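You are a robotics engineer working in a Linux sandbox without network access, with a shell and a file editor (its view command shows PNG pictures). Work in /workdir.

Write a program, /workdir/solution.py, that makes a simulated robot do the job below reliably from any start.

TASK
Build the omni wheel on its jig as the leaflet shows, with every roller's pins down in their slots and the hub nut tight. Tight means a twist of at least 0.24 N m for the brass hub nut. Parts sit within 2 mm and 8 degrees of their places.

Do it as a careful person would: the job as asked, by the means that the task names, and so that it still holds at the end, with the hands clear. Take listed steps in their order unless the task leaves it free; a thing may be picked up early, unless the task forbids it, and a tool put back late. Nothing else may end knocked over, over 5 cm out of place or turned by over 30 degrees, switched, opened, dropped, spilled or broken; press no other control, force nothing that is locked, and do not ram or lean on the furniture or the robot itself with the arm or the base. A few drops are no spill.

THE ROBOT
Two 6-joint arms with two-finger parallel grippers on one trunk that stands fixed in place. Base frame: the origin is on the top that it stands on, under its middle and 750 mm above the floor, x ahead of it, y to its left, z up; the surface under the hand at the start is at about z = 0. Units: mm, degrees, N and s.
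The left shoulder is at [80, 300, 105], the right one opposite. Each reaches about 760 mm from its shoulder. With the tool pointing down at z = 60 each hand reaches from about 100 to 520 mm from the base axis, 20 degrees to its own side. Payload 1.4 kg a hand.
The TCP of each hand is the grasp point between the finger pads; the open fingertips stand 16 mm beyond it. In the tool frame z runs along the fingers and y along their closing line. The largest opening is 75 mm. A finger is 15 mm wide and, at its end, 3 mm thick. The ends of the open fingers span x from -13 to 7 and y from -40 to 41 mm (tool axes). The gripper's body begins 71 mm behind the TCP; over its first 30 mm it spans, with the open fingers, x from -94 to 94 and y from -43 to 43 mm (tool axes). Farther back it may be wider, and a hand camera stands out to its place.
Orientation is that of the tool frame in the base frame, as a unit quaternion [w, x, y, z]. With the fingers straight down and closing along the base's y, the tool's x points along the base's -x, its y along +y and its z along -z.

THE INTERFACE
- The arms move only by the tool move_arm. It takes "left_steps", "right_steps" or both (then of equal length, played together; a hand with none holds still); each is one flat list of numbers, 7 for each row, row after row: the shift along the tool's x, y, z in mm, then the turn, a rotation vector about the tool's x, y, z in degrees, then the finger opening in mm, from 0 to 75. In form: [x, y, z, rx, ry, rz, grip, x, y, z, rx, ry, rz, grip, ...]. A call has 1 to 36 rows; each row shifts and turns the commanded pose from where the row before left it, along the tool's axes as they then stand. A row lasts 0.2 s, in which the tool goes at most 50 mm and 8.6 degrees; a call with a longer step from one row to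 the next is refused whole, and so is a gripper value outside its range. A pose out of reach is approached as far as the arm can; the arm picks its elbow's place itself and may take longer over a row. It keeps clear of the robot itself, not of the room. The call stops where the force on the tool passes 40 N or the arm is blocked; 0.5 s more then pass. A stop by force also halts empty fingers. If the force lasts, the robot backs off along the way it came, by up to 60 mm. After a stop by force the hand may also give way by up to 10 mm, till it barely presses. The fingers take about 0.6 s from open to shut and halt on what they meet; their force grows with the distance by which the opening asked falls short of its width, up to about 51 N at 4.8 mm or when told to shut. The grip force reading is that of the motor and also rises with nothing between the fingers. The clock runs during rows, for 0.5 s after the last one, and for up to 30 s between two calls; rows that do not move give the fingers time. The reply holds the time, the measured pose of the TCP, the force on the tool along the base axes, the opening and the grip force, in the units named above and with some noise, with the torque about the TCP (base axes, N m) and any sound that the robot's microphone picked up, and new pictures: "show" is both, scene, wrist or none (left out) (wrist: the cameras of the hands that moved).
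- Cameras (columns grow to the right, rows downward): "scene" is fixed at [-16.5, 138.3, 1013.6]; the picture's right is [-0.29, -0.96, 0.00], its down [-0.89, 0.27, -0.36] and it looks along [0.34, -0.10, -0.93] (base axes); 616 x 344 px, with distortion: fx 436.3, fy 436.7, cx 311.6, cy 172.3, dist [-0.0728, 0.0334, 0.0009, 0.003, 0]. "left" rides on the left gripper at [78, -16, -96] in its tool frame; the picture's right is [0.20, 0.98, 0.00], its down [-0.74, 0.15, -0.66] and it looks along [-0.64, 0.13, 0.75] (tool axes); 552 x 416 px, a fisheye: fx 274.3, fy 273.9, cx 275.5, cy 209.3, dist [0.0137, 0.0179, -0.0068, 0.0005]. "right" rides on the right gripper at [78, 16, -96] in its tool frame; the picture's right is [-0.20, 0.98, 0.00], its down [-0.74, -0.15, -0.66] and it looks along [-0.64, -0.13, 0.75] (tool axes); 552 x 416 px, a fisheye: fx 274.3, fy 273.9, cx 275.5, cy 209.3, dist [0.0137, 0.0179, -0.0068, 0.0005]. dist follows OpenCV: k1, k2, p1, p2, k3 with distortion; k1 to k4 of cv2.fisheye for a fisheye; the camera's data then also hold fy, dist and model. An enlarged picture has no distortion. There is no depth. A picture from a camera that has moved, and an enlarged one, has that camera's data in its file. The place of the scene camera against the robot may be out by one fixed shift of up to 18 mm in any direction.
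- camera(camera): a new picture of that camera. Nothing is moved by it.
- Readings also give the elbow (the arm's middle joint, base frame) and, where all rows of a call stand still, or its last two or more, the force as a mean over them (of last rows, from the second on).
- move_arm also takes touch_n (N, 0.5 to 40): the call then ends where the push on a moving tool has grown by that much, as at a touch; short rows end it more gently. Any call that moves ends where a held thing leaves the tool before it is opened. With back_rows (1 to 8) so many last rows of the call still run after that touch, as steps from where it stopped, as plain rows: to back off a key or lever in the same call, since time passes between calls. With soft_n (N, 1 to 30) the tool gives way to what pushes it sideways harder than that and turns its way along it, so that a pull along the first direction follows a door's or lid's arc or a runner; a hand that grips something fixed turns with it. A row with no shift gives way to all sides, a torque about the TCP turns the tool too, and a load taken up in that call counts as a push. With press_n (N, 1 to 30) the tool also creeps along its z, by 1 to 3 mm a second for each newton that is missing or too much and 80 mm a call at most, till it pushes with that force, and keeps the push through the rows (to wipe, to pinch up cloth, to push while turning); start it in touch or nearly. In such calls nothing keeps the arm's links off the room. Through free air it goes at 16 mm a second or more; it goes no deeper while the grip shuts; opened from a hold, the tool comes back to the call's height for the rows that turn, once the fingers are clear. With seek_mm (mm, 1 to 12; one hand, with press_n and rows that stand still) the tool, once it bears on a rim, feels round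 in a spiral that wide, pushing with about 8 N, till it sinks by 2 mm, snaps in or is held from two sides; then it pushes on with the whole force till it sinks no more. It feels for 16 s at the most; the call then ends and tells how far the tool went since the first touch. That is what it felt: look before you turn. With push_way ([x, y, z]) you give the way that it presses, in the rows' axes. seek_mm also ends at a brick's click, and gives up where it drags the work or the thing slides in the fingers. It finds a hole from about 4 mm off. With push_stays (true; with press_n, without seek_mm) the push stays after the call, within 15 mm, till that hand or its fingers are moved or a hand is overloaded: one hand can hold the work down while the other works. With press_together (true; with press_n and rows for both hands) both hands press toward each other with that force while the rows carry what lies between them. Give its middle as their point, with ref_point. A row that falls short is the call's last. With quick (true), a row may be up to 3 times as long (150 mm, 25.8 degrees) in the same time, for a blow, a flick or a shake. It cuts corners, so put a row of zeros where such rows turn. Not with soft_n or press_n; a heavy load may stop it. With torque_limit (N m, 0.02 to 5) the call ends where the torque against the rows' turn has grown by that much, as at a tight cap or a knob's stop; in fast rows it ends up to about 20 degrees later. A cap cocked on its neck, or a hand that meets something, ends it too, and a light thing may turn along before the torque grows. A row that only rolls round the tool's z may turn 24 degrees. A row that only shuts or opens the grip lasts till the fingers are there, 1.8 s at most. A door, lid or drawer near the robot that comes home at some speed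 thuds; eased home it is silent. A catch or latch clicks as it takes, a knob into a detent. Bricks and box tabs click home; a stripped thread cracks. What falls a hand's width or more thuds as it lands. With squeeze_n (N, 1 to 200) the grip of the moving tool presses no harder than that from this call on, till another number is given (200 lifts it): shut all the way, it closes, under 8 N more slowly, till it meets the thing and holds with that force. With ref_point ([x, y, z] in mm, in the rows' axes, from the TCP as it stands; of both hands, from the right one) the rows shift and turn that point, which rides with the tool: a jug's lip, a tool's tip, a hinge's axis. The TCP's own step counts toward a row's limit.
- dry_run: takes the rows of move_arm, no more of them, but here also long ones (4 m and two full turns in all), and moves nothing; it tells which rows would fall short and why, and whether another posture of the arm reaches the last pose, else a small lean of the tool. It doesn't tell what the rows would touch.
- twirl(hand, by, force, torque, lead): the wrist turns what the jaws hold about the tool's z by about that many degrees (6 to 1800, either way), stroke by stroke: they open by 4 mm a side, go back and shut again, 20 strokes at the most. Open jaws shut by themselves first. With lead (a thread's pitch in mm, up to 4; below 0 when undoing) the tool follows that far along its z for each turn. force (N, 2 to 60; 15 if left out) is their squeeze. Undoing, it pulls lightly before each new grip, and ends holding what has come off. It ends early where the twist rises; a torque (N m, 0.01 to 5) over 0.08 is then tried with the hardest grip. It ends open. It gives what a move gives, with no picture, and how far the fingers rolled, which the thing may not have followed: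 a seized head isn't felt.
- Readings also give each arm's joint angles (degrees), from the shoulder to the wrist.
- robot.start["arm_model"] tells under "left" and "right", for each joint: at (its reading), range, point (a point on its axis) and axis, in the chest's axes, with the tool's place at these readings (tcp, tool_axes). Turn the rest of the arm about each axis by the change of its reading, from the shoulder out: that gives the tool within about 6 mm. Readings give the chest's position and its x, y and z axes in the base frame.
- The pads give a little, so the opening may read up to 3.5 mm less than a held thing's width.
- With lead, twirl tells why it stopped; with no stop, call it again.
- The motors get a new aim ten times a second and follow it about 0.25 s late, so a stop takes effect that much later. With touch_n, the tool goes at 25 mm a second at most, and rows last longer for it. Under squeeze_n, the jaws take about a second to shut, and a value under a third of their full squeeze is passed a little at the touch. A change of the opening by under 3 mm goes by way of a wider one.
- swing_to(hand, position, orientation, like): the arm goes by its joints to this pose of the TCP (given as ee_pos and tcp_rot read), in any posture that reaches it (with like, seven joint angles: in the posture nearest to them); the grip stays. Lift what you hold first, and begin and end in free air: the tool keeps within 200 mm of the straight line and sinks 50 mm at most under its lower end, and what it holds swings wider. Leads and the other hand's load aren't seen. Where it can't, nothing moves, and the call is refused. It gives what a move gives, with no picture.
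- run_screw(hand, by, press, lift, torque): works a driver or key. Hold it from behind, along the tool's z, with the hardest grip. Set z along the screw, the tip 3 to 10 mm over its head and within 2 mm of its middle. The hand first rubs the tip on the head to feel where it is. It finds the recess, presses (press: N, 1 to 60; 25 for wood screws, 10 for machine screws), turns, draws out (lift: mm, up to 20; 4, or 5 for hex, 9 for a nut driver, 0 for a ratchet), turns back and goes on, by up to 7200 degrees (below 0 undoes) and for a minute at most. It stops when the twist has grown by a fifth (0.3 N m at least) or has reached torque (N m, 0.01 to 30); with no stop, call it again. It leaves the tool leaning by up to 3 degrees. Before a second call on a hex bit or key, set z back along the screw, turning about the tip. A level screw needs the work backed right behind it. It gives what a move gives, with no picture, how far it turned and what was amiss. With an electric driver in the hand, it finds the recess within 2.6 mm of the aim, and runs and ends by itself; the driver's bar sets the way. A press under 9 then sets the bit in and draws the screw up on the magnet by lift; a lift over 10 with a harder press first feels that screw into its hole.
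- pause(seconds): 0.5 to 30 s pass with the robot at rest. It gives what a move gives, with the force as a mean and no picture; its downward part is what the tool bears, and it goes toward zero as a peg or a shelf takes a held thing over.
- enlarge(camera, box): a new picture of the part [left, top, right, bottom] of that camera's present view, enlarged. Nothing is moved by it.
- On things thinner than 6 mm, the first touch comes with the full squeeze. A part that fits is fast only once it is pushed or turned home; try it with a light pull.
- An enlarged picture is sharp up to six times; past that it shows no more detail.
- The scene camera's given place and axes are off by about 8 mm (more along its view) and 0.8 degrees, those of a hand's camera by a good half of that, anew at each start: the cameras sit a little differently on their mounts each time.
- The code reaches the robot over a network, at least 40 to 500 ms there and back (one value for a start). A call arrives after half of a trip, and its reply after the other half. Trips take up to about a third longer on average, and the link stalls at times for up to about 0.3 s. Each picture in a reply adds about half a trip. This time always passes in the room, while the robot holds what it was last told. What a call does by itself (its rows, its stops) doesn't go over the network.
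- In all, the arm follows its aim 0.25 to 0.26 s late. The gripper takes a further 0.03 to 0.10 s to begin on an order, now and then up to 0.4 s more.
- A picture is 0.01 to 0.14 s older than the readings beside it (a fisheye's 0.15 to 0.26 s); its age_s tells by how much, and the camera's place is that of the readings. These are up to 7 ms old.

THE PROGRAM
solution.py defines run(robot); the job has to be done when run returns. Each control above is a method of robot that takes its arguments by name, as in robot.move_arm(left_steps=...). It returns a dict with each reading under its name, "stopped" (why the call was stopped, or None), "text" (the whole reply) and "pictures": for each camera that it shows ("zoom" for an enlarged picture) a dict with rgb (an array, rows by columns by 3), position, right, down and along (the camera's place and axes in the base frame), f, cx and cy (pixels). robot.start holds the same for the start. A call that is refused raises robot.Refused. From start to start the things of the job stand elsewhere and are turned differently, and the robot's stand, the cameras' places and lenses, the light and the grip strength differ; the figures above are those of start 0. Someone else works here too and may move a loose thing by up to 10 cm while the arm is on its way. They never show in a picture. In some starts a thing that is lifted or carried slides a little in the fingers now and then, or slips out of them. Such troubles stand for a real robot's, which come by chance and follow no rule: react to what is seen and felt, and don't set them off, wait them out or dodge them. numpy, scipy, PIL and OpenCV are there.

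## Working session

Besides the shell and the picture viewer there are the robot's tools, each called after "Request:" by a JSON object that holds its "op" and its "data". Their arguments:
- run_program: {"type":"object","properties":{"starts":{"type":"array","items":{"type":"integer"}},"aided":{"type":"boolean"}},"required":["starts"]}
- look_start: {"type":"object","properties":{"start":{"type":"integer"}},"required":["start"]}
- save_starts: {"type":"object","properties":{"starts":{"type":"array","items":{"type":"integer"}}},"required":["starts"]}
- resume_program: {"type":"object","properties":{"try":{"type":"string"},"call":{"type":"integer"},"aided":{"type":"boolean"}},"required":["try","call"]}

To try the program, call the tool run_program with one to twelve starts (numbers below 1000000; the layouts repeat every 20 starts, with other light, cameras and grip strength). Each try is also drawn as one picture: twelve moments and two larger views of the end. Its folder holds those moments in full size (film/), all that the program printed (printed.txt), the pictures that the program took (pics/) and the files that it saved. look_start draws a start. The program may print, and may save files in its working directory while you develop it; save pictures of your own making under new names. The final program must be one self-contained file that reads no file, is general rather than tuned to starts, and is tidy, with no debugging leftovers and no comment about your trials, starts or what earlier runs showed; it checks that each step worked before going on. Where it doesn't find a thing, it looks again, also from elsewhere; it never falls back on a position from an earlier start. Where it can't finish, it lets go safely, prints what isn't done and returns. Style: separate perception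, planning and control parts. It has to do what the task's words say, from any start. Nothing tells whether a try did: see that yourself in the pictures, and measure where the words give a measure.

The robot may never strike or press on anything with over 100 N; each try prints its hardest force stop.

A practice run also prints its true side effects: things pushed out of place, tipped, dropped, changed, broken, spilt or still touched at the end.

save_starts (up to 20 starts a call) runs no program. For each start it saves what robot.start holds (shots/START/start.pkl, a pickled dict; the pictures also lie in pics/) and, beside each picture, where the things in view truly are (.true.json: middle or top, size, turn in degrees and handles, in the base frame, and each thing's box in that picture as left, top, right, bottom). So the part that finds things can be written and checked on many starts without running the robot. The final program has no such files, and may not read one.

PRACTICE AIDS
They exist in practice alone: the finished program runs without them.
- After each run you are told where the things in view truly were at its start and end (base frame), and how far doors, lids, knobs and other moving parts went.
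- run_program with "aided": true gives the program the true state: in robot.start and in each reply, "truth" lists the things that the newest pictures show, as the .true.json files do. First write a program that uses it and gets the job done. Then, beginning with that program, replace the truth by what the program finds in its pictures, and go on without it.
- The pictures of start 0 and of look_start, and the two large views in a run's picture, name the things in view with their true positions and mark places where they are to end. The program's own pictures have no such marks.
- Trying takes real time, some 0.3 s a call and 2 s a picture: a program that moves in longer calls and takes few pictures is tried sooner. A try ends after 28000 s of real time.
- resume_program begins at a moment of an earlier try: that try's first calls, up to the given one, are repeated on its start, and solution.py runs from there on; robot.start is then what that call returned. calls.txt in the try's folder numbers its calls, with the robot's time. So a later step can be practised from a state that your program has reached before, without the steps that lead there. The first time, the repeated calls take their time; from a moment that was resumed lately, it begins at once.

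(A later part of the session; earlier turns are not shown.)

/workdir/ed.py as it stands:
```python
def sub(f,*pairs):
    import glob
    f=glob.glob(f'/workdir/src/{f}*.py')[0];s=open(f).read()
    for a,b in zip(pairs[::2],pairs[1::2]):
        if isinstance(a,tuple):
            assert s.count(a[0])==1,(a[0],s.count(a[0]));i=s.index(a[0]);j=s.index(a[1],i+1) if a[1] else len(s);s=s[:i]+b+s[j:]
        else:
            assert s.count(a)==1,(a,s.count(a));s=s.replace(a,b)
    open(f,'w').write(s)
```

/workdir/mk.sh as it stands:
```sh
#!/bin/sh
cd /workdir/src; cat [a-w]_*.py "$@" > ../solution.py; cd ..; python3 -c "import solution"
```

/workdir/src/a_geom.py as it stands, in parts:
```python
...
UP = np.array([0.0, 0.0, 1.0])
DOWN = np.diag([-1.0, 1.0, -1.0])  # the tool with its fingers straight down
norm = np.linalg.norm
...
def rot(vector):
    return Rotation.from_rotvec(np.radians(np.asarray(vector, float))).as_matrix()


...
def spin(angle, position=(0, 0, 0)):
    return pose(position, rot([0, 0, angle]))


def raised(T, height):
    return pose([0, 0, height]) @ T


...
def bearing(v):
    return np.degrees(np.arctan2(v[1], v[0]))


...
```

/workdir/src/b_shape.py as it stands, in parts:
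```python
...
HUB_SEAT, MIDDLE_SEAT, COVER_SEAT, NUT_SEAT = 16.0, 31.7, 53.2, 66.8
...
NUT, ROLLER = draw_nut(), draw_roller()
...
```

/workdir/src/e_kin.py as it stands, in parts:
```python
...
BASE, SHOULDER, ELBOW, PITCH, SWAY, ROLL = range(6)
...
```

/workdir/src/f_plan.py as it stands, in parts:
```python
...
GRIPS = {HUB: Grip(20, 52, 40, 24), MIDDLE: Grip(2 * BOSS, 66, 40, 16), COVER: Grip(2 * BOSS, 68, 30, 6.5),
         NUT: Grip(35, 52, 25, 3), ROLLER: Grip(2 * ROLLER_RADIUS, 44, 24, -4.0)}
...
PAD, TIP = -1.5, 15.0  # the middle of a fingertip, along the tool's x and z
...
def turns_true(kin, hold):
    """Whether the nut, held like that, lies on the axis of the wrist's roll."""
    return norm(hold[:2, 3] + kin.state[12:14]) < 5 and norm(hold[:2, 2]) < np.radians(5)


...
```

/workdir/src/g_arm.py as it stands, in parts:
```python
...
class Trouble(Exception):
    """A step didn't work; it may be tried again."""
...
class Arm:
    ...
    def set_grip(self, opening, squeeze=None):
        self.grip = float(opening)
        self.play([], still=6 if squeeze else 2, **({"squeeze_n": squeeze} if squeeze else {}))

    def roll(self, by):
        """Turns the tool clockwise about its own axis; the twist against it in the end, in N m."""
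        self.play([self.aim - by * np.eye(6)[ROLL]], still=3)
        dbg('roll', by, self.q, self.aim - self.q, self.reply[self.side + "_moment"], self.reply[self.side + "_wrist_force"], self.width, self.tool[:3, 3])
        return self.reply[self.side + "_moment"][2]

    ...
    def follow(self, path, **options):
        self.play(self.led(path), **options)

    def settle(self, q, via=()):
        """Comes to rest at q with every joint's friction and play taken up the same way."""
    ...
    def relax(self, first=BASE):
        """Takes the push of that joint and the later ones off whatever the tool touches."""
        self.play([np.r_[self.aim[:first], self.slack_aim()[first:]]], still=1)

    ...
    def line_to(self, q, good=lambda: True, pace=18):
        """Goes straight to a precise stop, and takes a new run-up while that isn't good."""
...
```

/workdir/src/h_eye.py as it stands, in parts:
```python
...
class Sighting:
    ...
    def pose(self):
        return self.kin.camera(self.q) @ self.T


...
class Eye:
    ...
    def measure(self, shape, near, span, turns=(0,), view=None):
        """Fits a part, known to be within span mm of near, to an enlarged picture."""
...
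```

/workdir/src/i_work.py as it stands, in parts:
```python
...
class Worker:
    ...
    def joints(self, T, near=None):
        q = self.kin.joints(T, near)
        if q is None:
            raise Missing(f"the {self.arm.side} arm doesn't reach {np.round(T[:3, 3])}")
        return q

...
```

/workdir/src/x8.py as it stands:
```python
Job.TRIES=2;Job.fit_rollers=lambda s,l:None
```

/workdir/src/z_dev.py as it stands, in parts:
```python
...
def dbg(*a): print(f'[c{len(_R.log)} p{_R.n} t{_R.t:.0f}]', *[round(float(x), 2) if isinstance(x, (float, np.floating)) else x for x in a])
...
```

```bash
cd /workdir && cat > t2.py <<'E'
from ed import sub
sub('g_',('    def roll(self','    def led'),'',
'''    @property
    def tool(self):''','''    @property
    def twist(self):
        """How hard, in N m, the tool is held back from turning clockwise."""
        return self.reply[self.side + "_moment"][2]

    @property
    def tool(self):''')
sub('f_',('def turns_true','def plan_grasp'),'''def held_upright(hold):
    return abs(hold[0, 3] - PAD) < 5 and norm(hold[:2, 2]) < np.radians(5)


def round_axis(T, axis, angle):
    """The pose T turned clockwise about the upright through the point axis."""
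    return spin(-angle, axis) @ pose(-axis) @ T


def plan_stroke(kin, axis, height):
    """Joints for the longest clockwise turn of the fingertips round an upright, at that height."""
    middle = pose(axis + height * UP, rot([0, 0, bearing(axis - kin.chain.foot)]) @ DOWN)
    runs = [[]]
    for angle in np.arange(-102, 103, STROKE_STEP):
        q = kin.joints(round_axis(middle @ pose([-PAD, 0, -TIP]), axis, angle))
        if q is not None and q[ELBOW] > 32:
            runs[-1].append(q)
        else:
            runs.append([])
    return max(runs, key=len)


''','PAD, TIP = -1.5, 15.0','STROKE_STEP = 6.0  # degrees that the nut is turned in one row\nPAD, TIP = -1.5, 15.0')
sub('i_','not turns_true(self.kin, eye.hold)','not held_upright(eye.hold)',
('STROKE = 190','BETWEEN_ARMS = '),'',
('    def grasp_nut','    def sits'),'''    def turn(self, angles):
        """Turns the fingers clockwise round the stud, through these angles from where they are."""
        arm, axis = self.arm, self.eye.wheel_seen.pose[:3, 3]
        path = [arm.q]
        for angle in angles:
            q = self.kin.joints(round_axis(raised(arm.tool, -1.5), axis, angle), path[-1])
            if q is None or abs(q[ROLL]) > 108 or q[ELBOW] < 30:
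                break
            path.append(q)
        arm.follow(path[1:], still=3)
        dbg('roll', len(path), arm.q[ROLL], arm.aim - arm.q, arm.reply[arm.side + "_moment"], arm.reply[arm.side + "_wrist_force"], arm.width, arm.tool[:3, 3] - axis)

    def regrasp_nut(self, stroke, squeeze):
        """Opens, winds the hand back to the stroke's beginning and shuts it on the nut."""
        arm, start = self.arm, self.kin.tool(stroke[0])
        arm.relax()
        arm.set_grip(GRIPS[NUT].opening + 6)
        arm.settle(stroke[0], [q for q in stroke[:0:-1] if q[ROLL] > arm.q[ROLL]])
        if abs(arm.tool - start).max() > 2:
            arm.line_to(stroke[0], lambda: abs(arm.tool - start).max() < 2)
        arm.set_grip(0, squeeze)
        if abs(arm.width - GRIPS[NUT].width) > 3:
            arm.set_grip(GRIPS[NUT].opening)
            raise Trouble("the fingers didn't close on the nut")

    def tighten(self):
        arm = self.arm
        stroke = plan_stroke(self.kin, self.eye.wheel_seen.pose[:3, 3], NUT_SEAT + 6.5)
        self.eye.held = None
        for _ in range(16):
            self.turn(STROKE_STEP * np.arange(1, len(stroke)))
            twist = arm.twist
            self.regrasp_nut(stroke, 9)
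            s = self.eye.measure(NUT, raised(self.eye.wheel_seen.pose, NUT_SEAT + max(0, 8 - _)), 5, (-4, 0, 4)); dbg(s and s.pose[:3, 3] - self.eye.wheel_seen.pose[:3, 3])
            if abs(twist) > 0.2:
                break
        arm.set_grip(0, 50)
        T = arm.tool; axis = self.eye.wheel_seen.pose[:3, 3]
        for a in range(2, 40, 2):
            arm.follow([self.joints(round_axis(T, axis, a), arm.q)], still=4)
            dbg('tw', a, bearing(T[:3, 0]) - bearing(arm.tool[:3, 0]), arm.reply[arm.side + "_moment"], arm.reply[arm.side + "_wrist_force"], arm.width, arm.tool[:3, 3] - axis)

''')
sub('x8','TRIES=2','TRIES=3')
E
python3 t2.py; ./mk.sh x8.py z_dev.py
```

```text
(no output)
```

Request:
{"op": "run_program", "data": {"starts": [0], "aided": true}}

```text
start 0: the program ran to its end; ended at 675 s after 242 calls; force stops 0; side effects: none; picture: runs/024_start0/film.png
truly, at the start (base frame, mm): steel wheel jig middle [292.0, 58.0, 13.0], turned -4.0 degrees; grey hub plate middle [244.0, 321.0, 34.0], turned -94.0 degrees; blue middle plate middle [306.0, 449.0, 15.0], turned -80.0 degrees; white cover plate middle [386.0, 315.0, 11.0], turned -104.0 degrees; red roller middle [253.0, -103.0, 14.0], turned -177.0 degrees; red roller middle [257.0, -184.0, 14.0], turned -177.0 degrees; red roller middle [261.0, -266.0, 14.0], turned -177.0 degrees; red roller middle [315.0, -100.0, 14.0], turned -177.0 degrees; red roller middle [319.0, -182.0, 14.0], turned -177.0 degrees; red roller middle [323.0, -263.0, 14.0], turned -177.0 degrees; red roller middle [377.0, -97.0, 14.0], turned -177.0 degrees; red roller middle [381.0, -179.0, 14.0], turned -177.0 degrees; red roller middle [385.0, -261.0, 14.0], turned -177.0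 degrees; red roller middle [439.0, -94.0, 14.0], turned -177.0 degrees; red roller middle [443.0, -176.0, 14.0], turned -177.0 degrees; red roller middle [447.0, -258.0, 14.0], turned -177.0 degrees
truly, at the end (base frame, mm): steel wheel jig middle [297.0, 59.0, 13.0], turned -15.0 degrees; grey hub plate middle [297.0, 59.0, 46.0], turned -137.0 degrees; blue middle plate middle [297.0, 59.0, 43.0], turned -137.0 degrees; white cover plate middle [297.0, 59.0, 60.0], turned -137.0 degrees; red roller middle [253.0, -103.0, 14.0], turned -177.0 degrees; red roller middle [257.0, -184.0, 14.0], turned -177.0 degrees; red roller middle [261.0, -266.0, 14.0], turned -177.0 degrees; red roller middle [315.0, -100.0, 14.0], turned -177.0 degrees; red roller middle [319.0, -182.0, 14.0], turned -177.0 degrees; red roller middle [323.0, -263.0, 14.0], turned -177.0 degrees; red roller middle [377.0, -97.0, 14.0], turned -177.0 degrees; red roller middle [381.0, -179.0, 14.0], turned -177.0 degrees; red roller middle [385.0, -261.0, 14.0], turned -177.0 degrees; red roller middle [439.0, -94.0, 14.0], turned -177.0 degrees; red roller middle [443.0, -176.0, 14.0], turned -177.0 degrees; red roller middle [447.0, -258.0, 14.0], turned -177.0 degrees
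```

```bash
cd /workdir && grep -v '  see\|settle\|roll -\|  held' runs/024*/printed.txt | sed -n '/PLACED the white/,$p'| sed 's/  */ /g' | cut -c1-160 | head -62
```

```text
[c109 p40 t269] PLACED the white cover plate [-0.56 -0.56 0.56] 0.78
[c120 p44 t302] gripped 34.9 25.3 [-1.43 0. 18.9 ]
[c126 p46 t317] line up [ 0.66 -0.98 0. ] 14.66 elbow 84.49
[c130 p47 t328] line up [0.05 0. 0. ] 14.38 elbow 85.21
[c132 p48 t331] LOWERED the brass hub nut 7.73 [ 0.02 0.43 0. -0.05 -0.31 7.73] [0.2, 1.5, 5.0]
[c133 p48 t339] roll 21 -107.7 [-0.21 -1.08 0.76 -0.25 0.04 -0.98] [-0.12, 0.03, 0.07] [1.7, -4.0, 2.0] 35.0 [ 2.55 1.09 93.92]
[c139 p49 t356] [ 0.31 0.53 74.96]
[c141 p49 t366] roll 35 -94.79 [ 0.33 -1.35 0.82 -0.39 0.24 -0.55] [-0.05, 0.07, 0.07] [2.9, -3.6, 2.1] 35.8 [ 1. 0.14 84.8 ]
[c147 p50 t383] [ 0.68 0.85 73.9 ]
[c149 p50 t394] roll 35 -94.7 [ 0.29 -1.34 0.89 -0.39 0.15 -0.8 ] [-0.14, 0.05, 0.09] [3.4, -3.6, 1.5] 35.7 [ 1.89 0.92 86.67]
[c155 p51 t410] [ 0.58 0.64 72.9 ]
[c157 p51 t421] roll 35 -95.0 [ 0.29 -1.58 1.29 -0.71 0.14 -0.82] [-0.07, 0.06, 0.09] [3.7, -4.2, 1.9] 35.7 [ 2.04 0.66 88.81]
[c163 p52 t438] [ 0.42 0.61 72.24]
[c165 p52 t448] roll 35 -94.9 [ 0.28 -1.77 1.5 -1.03 0.02 -0.59] [-0.1, -0.02, 0.07] [1.5, -3.1, 1.6] 35.3 [ 2.25 0.67 87.2 ]
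[c171 p53 t465] [ 0.72 0.91 71.13]
[c173 p53 t476] roll 35 -94.5 [ 0.2 -1.68 1.27 -0.71 -0.09 -0.99] [-0.09, 0.03, 0.08] [3.0, -3.7, 2.6] 35.7 [ 1.56 0.41 86.34]
[c179 p54 t492] [ 0.74 0.82 70.19]
[c181 p54 t503] roll 35 -95.0 [ 0.24 -1.67 1.34 -0.76 -0.01 -0.67] [-0.02, 0.05, 0.08] [2.2, -3.7, 1.4] 35.6 [ 2.08 0.81 86.29]
[c187 p55 t520] [ 2.34 5.37 64.61]
[c189 p55 t530] roll 35 -95.1 [ 0.37 -1.65 1.46 -0.81 0.34 -0.67] [-0.11, 0.06, 0.11] [2.4, -4.0, 1.6] 35.6 [ 3.53 1.53 87.97]
[c195 p56 t548] [ 0.48 0.75 68.63]
[c197 p56 t558] roll 35 -94.8 [ 0.26 -1.59 1.38 -0.68 0.26 -0.85] [-0.09, 0.0, 0.1] [3.2, -2.9, 1.6] 35.2 [ 2.25 0.82 86.22]
[c203 p57 t575] [ 0.46 0.81 67.95]
[c205 p57 t585] roll 35 -93.9 [ 0.24 -1.84 1.73 -0.87 0.23 -1.57] [-0.11, 0.02, 0.21] [1.6, -3.0, 2.5] 35.2 [ 2.04 0.72 86.42]
[c211 p58 t602] [ 0.61 0.76 67.03]
[c213 p58 t607] tw 2 1.39 [-0.15, -0.07, 0.2] [-5.7, 4.0, -2.5] 34.8 [-1.13 -1.53 86.89]
[c214 p58 t609] tw 4 2.9 [-0.05, -0.02, 0.22] [-4.2, 3.9, -0.7] 34.8 [-0.6 -1.78 86.81]
[c215 p58 t611] tw 6 5.09 [-0.08, -0.06, 0.28] [-4.1, 5.4, -1.7] 34.8 [-0.79 -2.27 87.09]
[c216 p58 t612] tw 8 6.87 [-0.06, -0.01, 0.3] [-4.0, 3.5, -0.2] 34.8 [-0.64 -1.78 87.11]
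[c217 p58 t614] tw 10 8.62 [-0.07, 0.03, 0.32] [-4.8, 5.2, -1.1] 34.8 [-0.62 -1.71 86.98]
[c218 p58 t616] tw 12 10.26 [-0.09, 0.04, 0.36] [-4.2, 4.8, -0.4] 34.8 [-0.77 -1.65 86.92]
[c219 p58 t618] tw 14 11.98 [-0.09, 0.0, 0.44] [-4.7, 4.3, -0.7] 34.8 [-0.84 -1.56 87.08]
[c220 p58 t620] tw 16 13.81 [-0.09, -0.06, 0.49] [-4.1, 5.2, -1.0] 34.8 [-0.85 -1.54 86.83]
[c221 p58 t621] tw 18 15.39 [-0.1, -0.01, 0.48] [-4.4, 5.4, -0.8] 34.8 [-0.78 -1.45 86.95]
[c222 p58 t623] tw 20 17.87 [-0.1, -0.11, 0.52] [-4.6, 5.6, -0.8] 34.9 [-0.45 -1.43 87.07]
[c223 p58 t625] tw 22 19.61 [-0.12, -0.08, 0.51] [-3.5, 6.3, -1.5] 34.9 [ 0.16 -1.48 87.24]
[c224 p58 t627] tw 24 20.75 [0.09, -0.01, 0.57] [-0.2, 1.6, 1.5] 34.9 [-0.11 -1.26 87.19]
[c225 p58 t628] tw 26 23.28 [-0.09, -0.07, 0.51] [-4.2, 6.6, -2.6] 34.9 [ 0.58 -1.19 87.15]
[c226 p58 t630] tw 28 24.65 [-0.06, -0.03, 0.58] [-2.9, 5.1, -1.9] 34.9 [ 0.76 -1.09 87.19]
[c227 p58 t632] tw 30 26.78 [-0.16, -0.09, 0.59] [-2.5, 6.5, -1.3] 34.9 [ 1.33 -0.89 87.03]
[c228 p58 t634] tw 32 28.29 [-0.05, 0.01, 0.6] [-2.6, 5.4, -1.0] 34.9 [ 1.22 -0.68 87.06]
[c229 p58 t636] tw 34 31.42 [-0.15, -0.1, 0.5] [-4.4, 6.1, -2.2] 34.9 [ 2.8 -0.53 87.06]
[c230 p58 t637] tw 36 32.52 [0.03, 0.03, 0.59] [3.1, -0.8, -0.2] 34.9 [ 2.72 -0.72 87.91]
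[c231 p58 t639] tw 38 33.99 [0.0, -0.07, 0.71] [-2.4, 2.6, 1.5] 34.9 [ 2.09 -0.4 86.84]
[c237 p59 t653] TROUBLE
trying again: the wheel isn't where it was
[c239 p60 t659] TROUBLE
trying again: the wheel isn't where it was
[c241 p61 t665] TROUBLE
trying again: the wheel isn't where it was
Stopped: gave up on the brass hub nut. Not done: the brass hub nut, 12 of the rollers.
 
```

```bash
cd /workdir && wc -l src/*.py && cat mk.sh && cat ed.py && cat show.sh && cat src/i_work.py
```

```text
   76 src/a_geom.py
  289 src/b_shape.py
  176 src/c_view.py
   57 src/d_find.py
  110 src/d_spot.py
  123 src/e_kin.py
  241 src/f_plan.py
  193 src/g_arm.py
  148 src/h_eye.py
  369 src/i_work.py
  105 src/j_job.py
   31 src/x1.py
   26 src/x2.py
   20 src/x3.py
   15 src/x4.py
   29 src/x5.py
   14 src/x6.py
   19 src/x7.py
    1 src/x8.py
   79 src/xbase.py
   32 src/z_dev.py
 2153 total
#!/bin/sh
cd /workdir/src; cat [a-w]_*.py "$@" > ../solution.py; cd ..; python3 -c "import solution"
def sub(f,*pairs):
    import glob
    f=glob.glob(f'/workdir/src/{f}*.py')[0];s=open(f).read()
    for a,b in zip(pairs[::2],pairs[1::2]):
        if isinstance(a,tuple):
            assert s.count(a[0])==1,(a[0],s.count(a[0]));i=s.index(a[0]);j=s.index(a[1],i+1) if a[1] else len(s);s=s[:i]+b+s[j:]
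        else:
            assert s.count(a)==1,(a,s.count(a));s=s.replace(a,b)
    open(f,'w').write(s)
#!/bin/sh
cd /workdir; date; d=$(ls -d runs/${1:-*} | tail -1); echo $d; grep -v "${2:-  see\|  held\|tap\|take miss\|settle}" $d/printed.txt | cut -c1-190 | grep -v '^ *$'

# =============================================================================
# Control: finding, taking and fitting a part with one hand
# =============================================================================

# Places to look from, as distance and bearing from the arm's foot toward the other arm.
BETWEEN_ARMS = np.array([290.0, 80.0, 0.0])
LOOKOUTS = [(220, -15), (340, -8), (335, 38), (200, 55), (350, 65), (330, -45), (150, -60)]


class Worker:
    def __init__(self, robot, side, wheel):
        self.arm = Arm(robot, side)
        self.kin, self.wheel = self.arm.kin, wheel
        self.eye = Eye(self.arm, wheel)
        self.inward = -1 if side == "left" else 1
        self.knows_fingers = False
        self.vacated = {}  # where each kind of part was last taken from the bench

    def lookout(self, radius, angle, yaw=0.0):
        way = self.inward * angle
        return pose(self.arm.chain.foot + radius * heading(way) + TRAVEL * UP, rot([0, 0, way + yaw]) @ DOWN)

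    def joints(self, T, near=None):
        q = self.kin.joints(T, near)
        if q is None:
            raise Missing(f"the {self.arm.side} arm doesn't reach {np.round(T[:3, 3])}")
        return q

    def park(self):
        self.look_from(self.lookout(250, -32))

    def find_own_fingers(self):
        """Learns where the camera sits on the hand from the fingertips before the bare table."""
        arm = self.arm
        for place in ((230, 75), (180, 60), (180, 85), (300, 50), (250, 10), (250, 65, 30)):
            self.look_from(self.lookout(*place))
            tips, mount = [], self.kin.mount
            for opening in (22, 75):
                arm.set_grip(opening)
                corners = [(x, side * (opening / 2 + 30), 14) for x in (-25, 35) for side in (-1, 1)]
                view = arm.enlarged(apply(arm.tool @ self.kin.mount @ inv(mount), corners))
                rays = {side: find_fingertip(view, mount, side, arm.width) for side in (-1, 1)}
                tips += [(side, arm.width, ray) for side, ray in rays.items() if ray is not None]
                if len(tips) < 2:
                    break
                mount, miss = fit_mount(self.kin.mount, tips)
                dbg(arm.side, 'mount', len(tips), miss, (mount - self.kin.mount)[:3, 3])
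            if len(tips) >= 3 and miss < 0.3:
                self.kin.mount, arm.finger_margin, self.knows_fingers = mount, 1.2, True
                return
        raise Trouble(f"the {arm.side} camera doesn't make out the fingertips")

    # --- finding

    def look_over(self, point, yaw=0.0):
        """Brings the camera over a point, or as near as the leaflet and the arm's reach allow."""
        way = point - self.arm.chain.foot
        T = self.lookout(norm(way[:2]), self.inward * bearing(way), yaw) @ pose([-30, 0, 0])
        self.look_from(T)

    def look_from(self, T):
        foot = self.arm.chain.foot
        way = (T[:3, 3] - foot) * [1, 1, 0]
        near, far = (foot + unit(way) * np.clip(norm(way), 130, reach) for reach in (380, 440))
        far[0] = min(far[0], FRONT - 25)
        q = self.joints(pose(near + 90 * UP, T[:3, :3]))
        self.arm.travel(shifted(self.kin, q, far + TRAVEL * UP))

    def loose(self, shape, T):
        """Whether something seen at T can be a part that lies beside the wheel."""
        if shape.face or self.eye.wheel_seen is None:
            return True
        camera, middle = self.kin.camera(self.arm.q)[:3, 3], self.eye.wheel_seen.pose[:3, 3]
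        sight = np.linspace(T[:3, 3], camera, 60) - middle
        return not (norm(sight[sight[:, 2] < 65, :2], axis=1) < JIG.radius + 3).any()

    def find_here(self, shape):
        """The left hand takes the rollers nearest to it, the right hand the farthest."""
        found = [T for T in self.eye.candidates(shape) if self.loose(shape, T)]
        if shape is ROLLER:
            found.sort(key=lambda T: -self.inward * norm(T[:3, 3] - abs(self.arm.chain.foot)))
        for near in found[:4]:
            seen = self.eye.measure(shape, near, 8, (-4, 0, 4))
            if seen and tilt_of(shape, seen.pose) < 14 and -8 < seen.pose[2, 3] < 32:
                return seen if seen.pose[0, 3] < LEAFLET else self.confirm(shape, seen)
        return None

    def confirm(self, shape, seen):
        """Tells a part from its picture on the leaflet, which shifts when seen from elsewhere."""
        x, y, _ = self.arm.tool[:3, 3]
        way = (seen.pose - self.arm.tool)[:3, 3]
        aside = np.cross(UP, heading(bearing(way))) * 70 * np.sign(self.arm.chain.foot[1] - y + 0.1)
        self.look_from(pose(aside + [x, y, 0], rot([0, 0, bearing(way - aside)]) @ DOWN))
        again = self.eye.measure(shape, seen.pose, 10, (-4, 0, 4))
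        return again if again and norm((again.pose - seen.pose)[:3, 3]) < 14 else None

    def find(self, shape, last=None):
        """Looks for a loose part, first near its last place, then from everywhere."""
        self.arm.rise()
        self.arm.grip = 75.0
        places = [self.lookout(*place) for place in LOOKOUTS]
        if last is not None:
            self.look_over(last)
            seen = self.find_here(shape)
            if seen:
                return seen
            places.sort(key=lambda T: norm(T[:2, 3] - last[:2]))
        for T in places:
            self.look_from(T)
            seen = self.find_here(shape)
            if seen:
                return seen
        raise Missing(f"the {self.arm.side} hand doesn't find {NAMES.get(shape, 'the wheel')}")

    def find_wheel(self):
        eye, shape, near, seen = self.eye, self.wheel.shape, self.wheel.place, None
        if near is not None:
            self.look_over(near[:3, 3])
            seen = eye.measure(shape, near, 35, (-8, -4, 0, 4, 8))
        if seen is None:
            seen = self.find(shape, BETWEEN_ARMS if near is None else near[:3, 3])
            seen = eye.measure(shape, seen.pose, 3, np.arange(0, 360, 60)) or seen
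        eye.wheel_seen = seen if eye.practised else self.study("wheel", shape, seen, (0, 0))
        self.wheel.place = eye.wheel_seen.pose
        if not self.wheel.parts:
            self.find_peg()

    def study(self, name, shape, seen, floor):
        """Looks at a part from several sides, which tells the arm's errors."""
        self.eye.learn(name, shape, seen, floor)
        for yaw in (-65, 0, 65):
            self.look_over(seen.pose[:3, 3], yaw)
            again = self.eye.measure(shape, seen.pose, 20, (-5, 0, 5))
            if again:
                seen = again
                self.eye.learn(name, shape, seen, floor)
        self.eye.practised = True
        dbg('state', self.kin.state[:18], self.arm.lag)
        return seen

    def find_peg(self):
        """Turns the wheel's frame to the peg, once two sides agree on its bearing."""
        eye, found = self.eye, []
        for yaw in (-40, 35, 0, -75, 75, 15):
            self.look_over(eye.wheel_seen.pose[:3, 3], yaw)
            eye.watch(12, learn=True)
            angle = eye.peg_bearing()
            if angle is not None:
                gaps = [wrap(other - angle, 60) for other in found]
                found.append(angle)
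                if gaps and abs(min(gaps, key=abs)) < 2:
                    turn = angle + min(gaps, key=abs) / 2 - bearing(eye.wheel_seen.pose[:3, 0])
                    eye.wheel_seen.T = eye.wheel_seen.T @ spin(turn)
                    return
        raise Trouble("the jig's peg can't be made out")

    # --- taking

    def take(self, shape, seen, seat):
        arm, eye, grip = self.arm, self.eye, GRIPS[shape]
        plan = plan_grasp(self.kin, shape, level(shape, seen.pose), eye.wheel_seen.pose, seat)
        if plan is None:
            raise Missing(f"the {arm.side} arm doesn't reach {NAMES[shape]}")
        hold, tool = plan
        on_wheel = norm((seen.pose - eye.wheel_seen.pose)[:2, 3]) < JIG.radius
        opening = 32 if on_wheel and shape is ROLLER else grip.opening
        arm.rise()
        arm.grip = opening
        arm.travel(self.joints(tool))

        def around_it():
            return (abs((inv(tool) @ arm.tool)[:3, 3]) < [1.8, 1.8, 1.3]).all()

        for span, height, good in ((14, 22, lambda: True), (7, 0, around_it)):
            seen = eye.measure(shape, seen.pose, span, (-4, 0, 4))
            if seen is None:
                raise Trouble(f"{NAMES[shape]} isn't where it was")
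            eye.learn(NAMES[shape], shape, seen, (0, TRAY_FLOOR))
            tool = tool_for(shape, hold, level(shape, seen.pose), tool)
            arm.line_to(self.joints(raised(tool, height), arm.q), good)
        eye.hold = inv(arm.tool) @ seen.pose
        eye.hold[1, 3] = 0
        arm.relax()
        arm.set_grip(0, grip.squeeze)
        dbg('gripped', arm.width, arm.reply[arm.side + '_grip_force'], eye.hold[:3, 3])
        if not -4.5 < arm.width - grip.width < 3:
            self.let_go(opening)
            raise Trouble(f"the fingers didn't close on {NAMES[shape]}")
        eye.held = shape
        if not on_wheel:
            self.vacated[shape] = level(shape, seen.pose)
        arm.swing_shoulder(self.kin.lifted(arm.q, 6)[SHOULDER])
        arm.rise()

    def let_go(self, opening, clear=14):
        arm = self.arm
        arm.relax()
        arm.set_grip(opening)
        self.eye.held = None
        arm.swing_shoulder(self.kin.lifted(arm.q, clear)[SHOULDER])

    def set_down(self):
        """Puts the held part on a free place of the bench, to take it anew."""
        arm, eye, shape = self.arm, self.eye, self.eye.held
        place = self.vacated.get(HUB if shape is NUT else shape, self.vacated.get(shape))
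        tool = None if place is None else easiest(self.kin, shape, eye.hold, place, LEANS)[1]
        if tool is None:
            raise Trouble(f"there is no place to set {NAMES[shape]} down")
        arm.travel(self.joints(tool))
        arm.line_to(self.kin.lifted(self.joints(tool, arm.q), 10))
        arm.swing_shoulder(self.kin.lifted(arm.q, -15)[SHOULDER])
        self.let_go(GRIPS[shape].opening)
        return place[:3, 3]

    # --- fitting

    def height_over(self, seat):
        return (inv(self.eye.wheel_seen.pose) @ self.arm.tool @ self.eye.hold)[2, 3] - seat[2, 3]

    def line_up(self, seat, tool):
        """Brings the held part over its seat, so well that the shoulder alone can lower it in."""
        arm, eye, kin, shape = self.arm, self.eye, self.kin, self.eye.held
        entry = ENTRIES[shape]

        def lined_up(slack=1.0):
            here, there = arm.tool @ eye.hold, kin.tool(hover) @ eye.hold
            misses = entry_misses(kin, shape, eye.hold, goal, arm.q)
            return (-3 < here[2, 3] - there[2, 3] < 4 and (abs(misses) < slack * entry.tolerance).all()
                    and norm(turn_between(here[:3, 2], there[:3, 2])) < 1.2 * slack)

        for attempt in range(6):
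            goal = eye.wheel_seen.pose @ seat
            tool = tool_for(shape, eye.hold, goal, tool)
            gate = self.joints(raised(tool, entry.gates[0]), arm.q)
            hover = kin.lifted(gate, entry.hover - entry.gates[0], eye.hold[:3, 3])
            if attempt: dbg('line up', entry_misses(kin, shape, eye.hold, goal, arm.q), self.height_over(seat), 'elbow', arm.q[ELBOW])
            if lined_up(1 + 0.3 * attempt):
                return tool
            arm.line_to(hover, lined_up if attempt else lambda: True)
            eye.watch(6 if attempt == 0 else 3, learn=attempt == 0)
        raise Trouble(f"{NAMES[shape]} doesn't line up")

    def lower(self, seat, tool):
        """Lowers the held part into its fit; where it hangs up, slides it there under a light push."""
        arm, eye, shape = self.arm, self.eye, self.eye.held
        caught = ENTRIES[shape].caught
        for beyond in (2, 4, 7, 10, 13, None):
            drop = max(caught - 5 - self.height_over(seat), -6 if beyond != 2 else -40)
            arm.swing_shoulder(self.kin.lifted(arm.q, drop, eye.hold[:3, 3])[SHOULDER], 0.5)
            eye.watch()
            dbg('LOWERED', NAMES[shape], self.height_over(seat), (inv(eye.wheel_seen.pose @ seat) @ arm.tool @ eye.hold)[:3, 2:].T.ravel() * [57, 57, 0, 1, 1, 1], arm.reply[arm.side + '_wrist_force'])
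            if self.height_over(seat) < caught:
                break
            if beyond is None:
                raise Trouble(f"{NAMES[shape]} doesn't go in")
            goal = eye.wheel_seen.pose @ seat
            arm.nudge(wrist_turns(self.kin, shape, eye.hold, goal, arm.q, beyond))
        if shape not in (ROLLER, NUT):
            tool = tool_for(shape, eye.hold, eye.wheel_seen.pose @ seat, tool)
            arm.follow(straight(self.kin, arm.q, self.joints(raised(tool, -4), arm.q), 3.5))
            dbg('down?', self.height_over(seat), arm.reply[arm.side + '_wrist_force'])

    def put_in(self, seat):
        arm, eye, shape = self.arm, self.eye, self.eye.held
        for _ in range(2):
            tool = plan_place(self.kin, shape, eye.hold, eye.wheel_seen.pose, seat)[1]
            if tool is None or (shape is NUT and not held_upright(eye.hold)):
                raise Trouble(f"{NAMES[shape]} can't be fitted as it is held")
            hold = eye.hold
            arm.travel(self.joints(tool))
            eye.watch(10, (-6, -3, 0, 3, 6), learn=True)
            if norm((eye.hold - hold)[:3, 3]) < 2.5 and norm((eye.hold - hold)[:3, 2]) < 0.07:
                break
        self.lower(seat, self.line_up(seat, tool))

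    def turn(self, angles):
        """Turns the fingers clockwise round the stud, through these angles from where they are."""
        arm, axis = self.arm, self.eye.wheel_seen.pose[:3, 3]
        path = [arm.q]
        for angle in angles:
            q = self.kin.joints(round_axis(raised(arm.tool, -1.5), axis, angle), path[-1])
            if q is None or abs(q[ROLL]) > 108 or q[ELBOW] < 30:
                break
            path.append(q)
        arm.follow(path[1:], still=3)
        dbg('roll', len(path), arm.q[ROLL], arm.aim - arm.q, arm.reply[arm.side + "_moment"], arm.reply[arm.side + "_wrist_force"], arm.width, arm.tool[:3, 3] - axis)

    def regrasp_nut(self, stroke, squeeze):
        """Opens, winds the hand back to the stroke's beginning and shuts it on the nut."""
        arm, start = self.arm, self.kin.tool(stroke[0])
        arm.relax()
        arm.set_grip(GRIPS[NUT].opening + 6)
        arm.settle(stroke[0], [q for q in stroke[:0:-1] if q[ROLL] > arm.q[ROLL]])
        if abs(arm.tool - start).max() > 2:
            arm.line_to(stroke[0], lambda: abs(arm.tool - start).max() < 2)
        arm.set_grip(0, squeeze)
        if abs(arm.width - GRIPS[NUT].width) > 3:
            arm.set_grip(GRIPS[NUT].opening)
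            raise Trouble("the fingers didn't close on the nut")

    def tighten(self):
        arm = self.arm
        stroke = plan_stroke(self.kin, self.eye.wheel_seen.pose[:3, 3], NUT_SEAT + 6.5)
        self.eye.held = None
        for _ in range(16):
            self.turn(STROKE_STEP * np.arange(1, len(stroke)))
            twist = arm.twist
            self.regrasp_nut(stroke, 9)
            s = self.eye.measure(NUT, raised(self.eye.wheel_seen.pose, NUT_SEAT + max(0, 8 - _)), 5, (-4, 0, 4)); dbg(s and s.pose[:3, 3] - self.eye.wheel_seen.pose[:3, 3])
            if abs(twist) > 0.2:
                break
        arm.set_grip(0, 50)
        T = arm.tool; axis = self.eye.wheel_seen.pose[:3, 3]
        for a in range(2, 40, 2):
            arm.follow([self.joints(round_axis(T, axis, a), arm.q)], still=4)
            dbg('tw', a, bearing(T[:3, 0]) - bearing(arm.tool[:3, 0]), arm.reply[arm.side + "_moment"], arm.reply[arm.side + "_wrist_force"], arm.width, arm.tool[:3, 3] - axis)

    def sits(self, shape, seat, seen):
        """Whether a part that was seen on the wheel is home."""
        if seen is None:
            return False
        goal = self.eye.wheel_seen.pose @ seat
        dbg('PLACED', NAMES[shape], (inv(goal) @ seen.pose)[:3, 3], norm(np.cross(seen.pose[:3, 2], goal[:3, 2])) * 57)
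        miss, tilt = (seen.pose - goal)[:3, 3], norm(np.cross(seen.pose[:3, 2], goal[:3, 2]))
        aside = 5 if shape.face else 2  # a plate is centred by its bore better than it is seen
        return norm(miss[:2]) < aside and -3 < miss[2] < 2.2 and tilt < np.radians(4)

    def inspect(self, shape, seat):
        self.look_over(self.eye.wheel_seen.pose[:3, 3])
        return self.eye.on_wheel(shape, seat)

    def install(self, seat):
        """Puts the held part in its seat, lets go and looks whether it is home."""
        shape = self.eye.held
        try:
            self.put_in(seat)
        except Trouble as trouble:
            dbg('AGAIN', trouble)
            if self.eye.held is None:
                raise
            self.put_in(seat)
        if shape is NUT:
            self.tighten()
        self.let_go(24 if shape is ROLLER else GRIPS[shape].opening)
        seen = self.eye.on_wheel(shape, seat) if shape is ROLLER else self.inspect(shape, seat)
        if not self.sits(shape, seat, seen):
            raise Trouble(f"{NAMES[shape]} isn't home")


def level(shape, T):
    """The pose that a part seen at T has if it lies flat."""
    axis = unit(T[:3, 2] * [1, 1, 0]) if shape is ROLLER else UP
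    return pose(T[:3, 3], rot(turn_between(T[:3, 2], axis)) @ T[:3, :3])


class Wheel:
    """What has been built so far, and where it was last seen."""

    def __init__(self):
        self.parts, self.rollers, self.shape, self.place = [], [], JIG, None

    def add(self, shape, slot):
        if shape is ROLLER:
            self.rollers.append(slot)
        else:
            self.parts.append(shape)
        self.shape = draw_wheel(self.parts, self.rollers)
```

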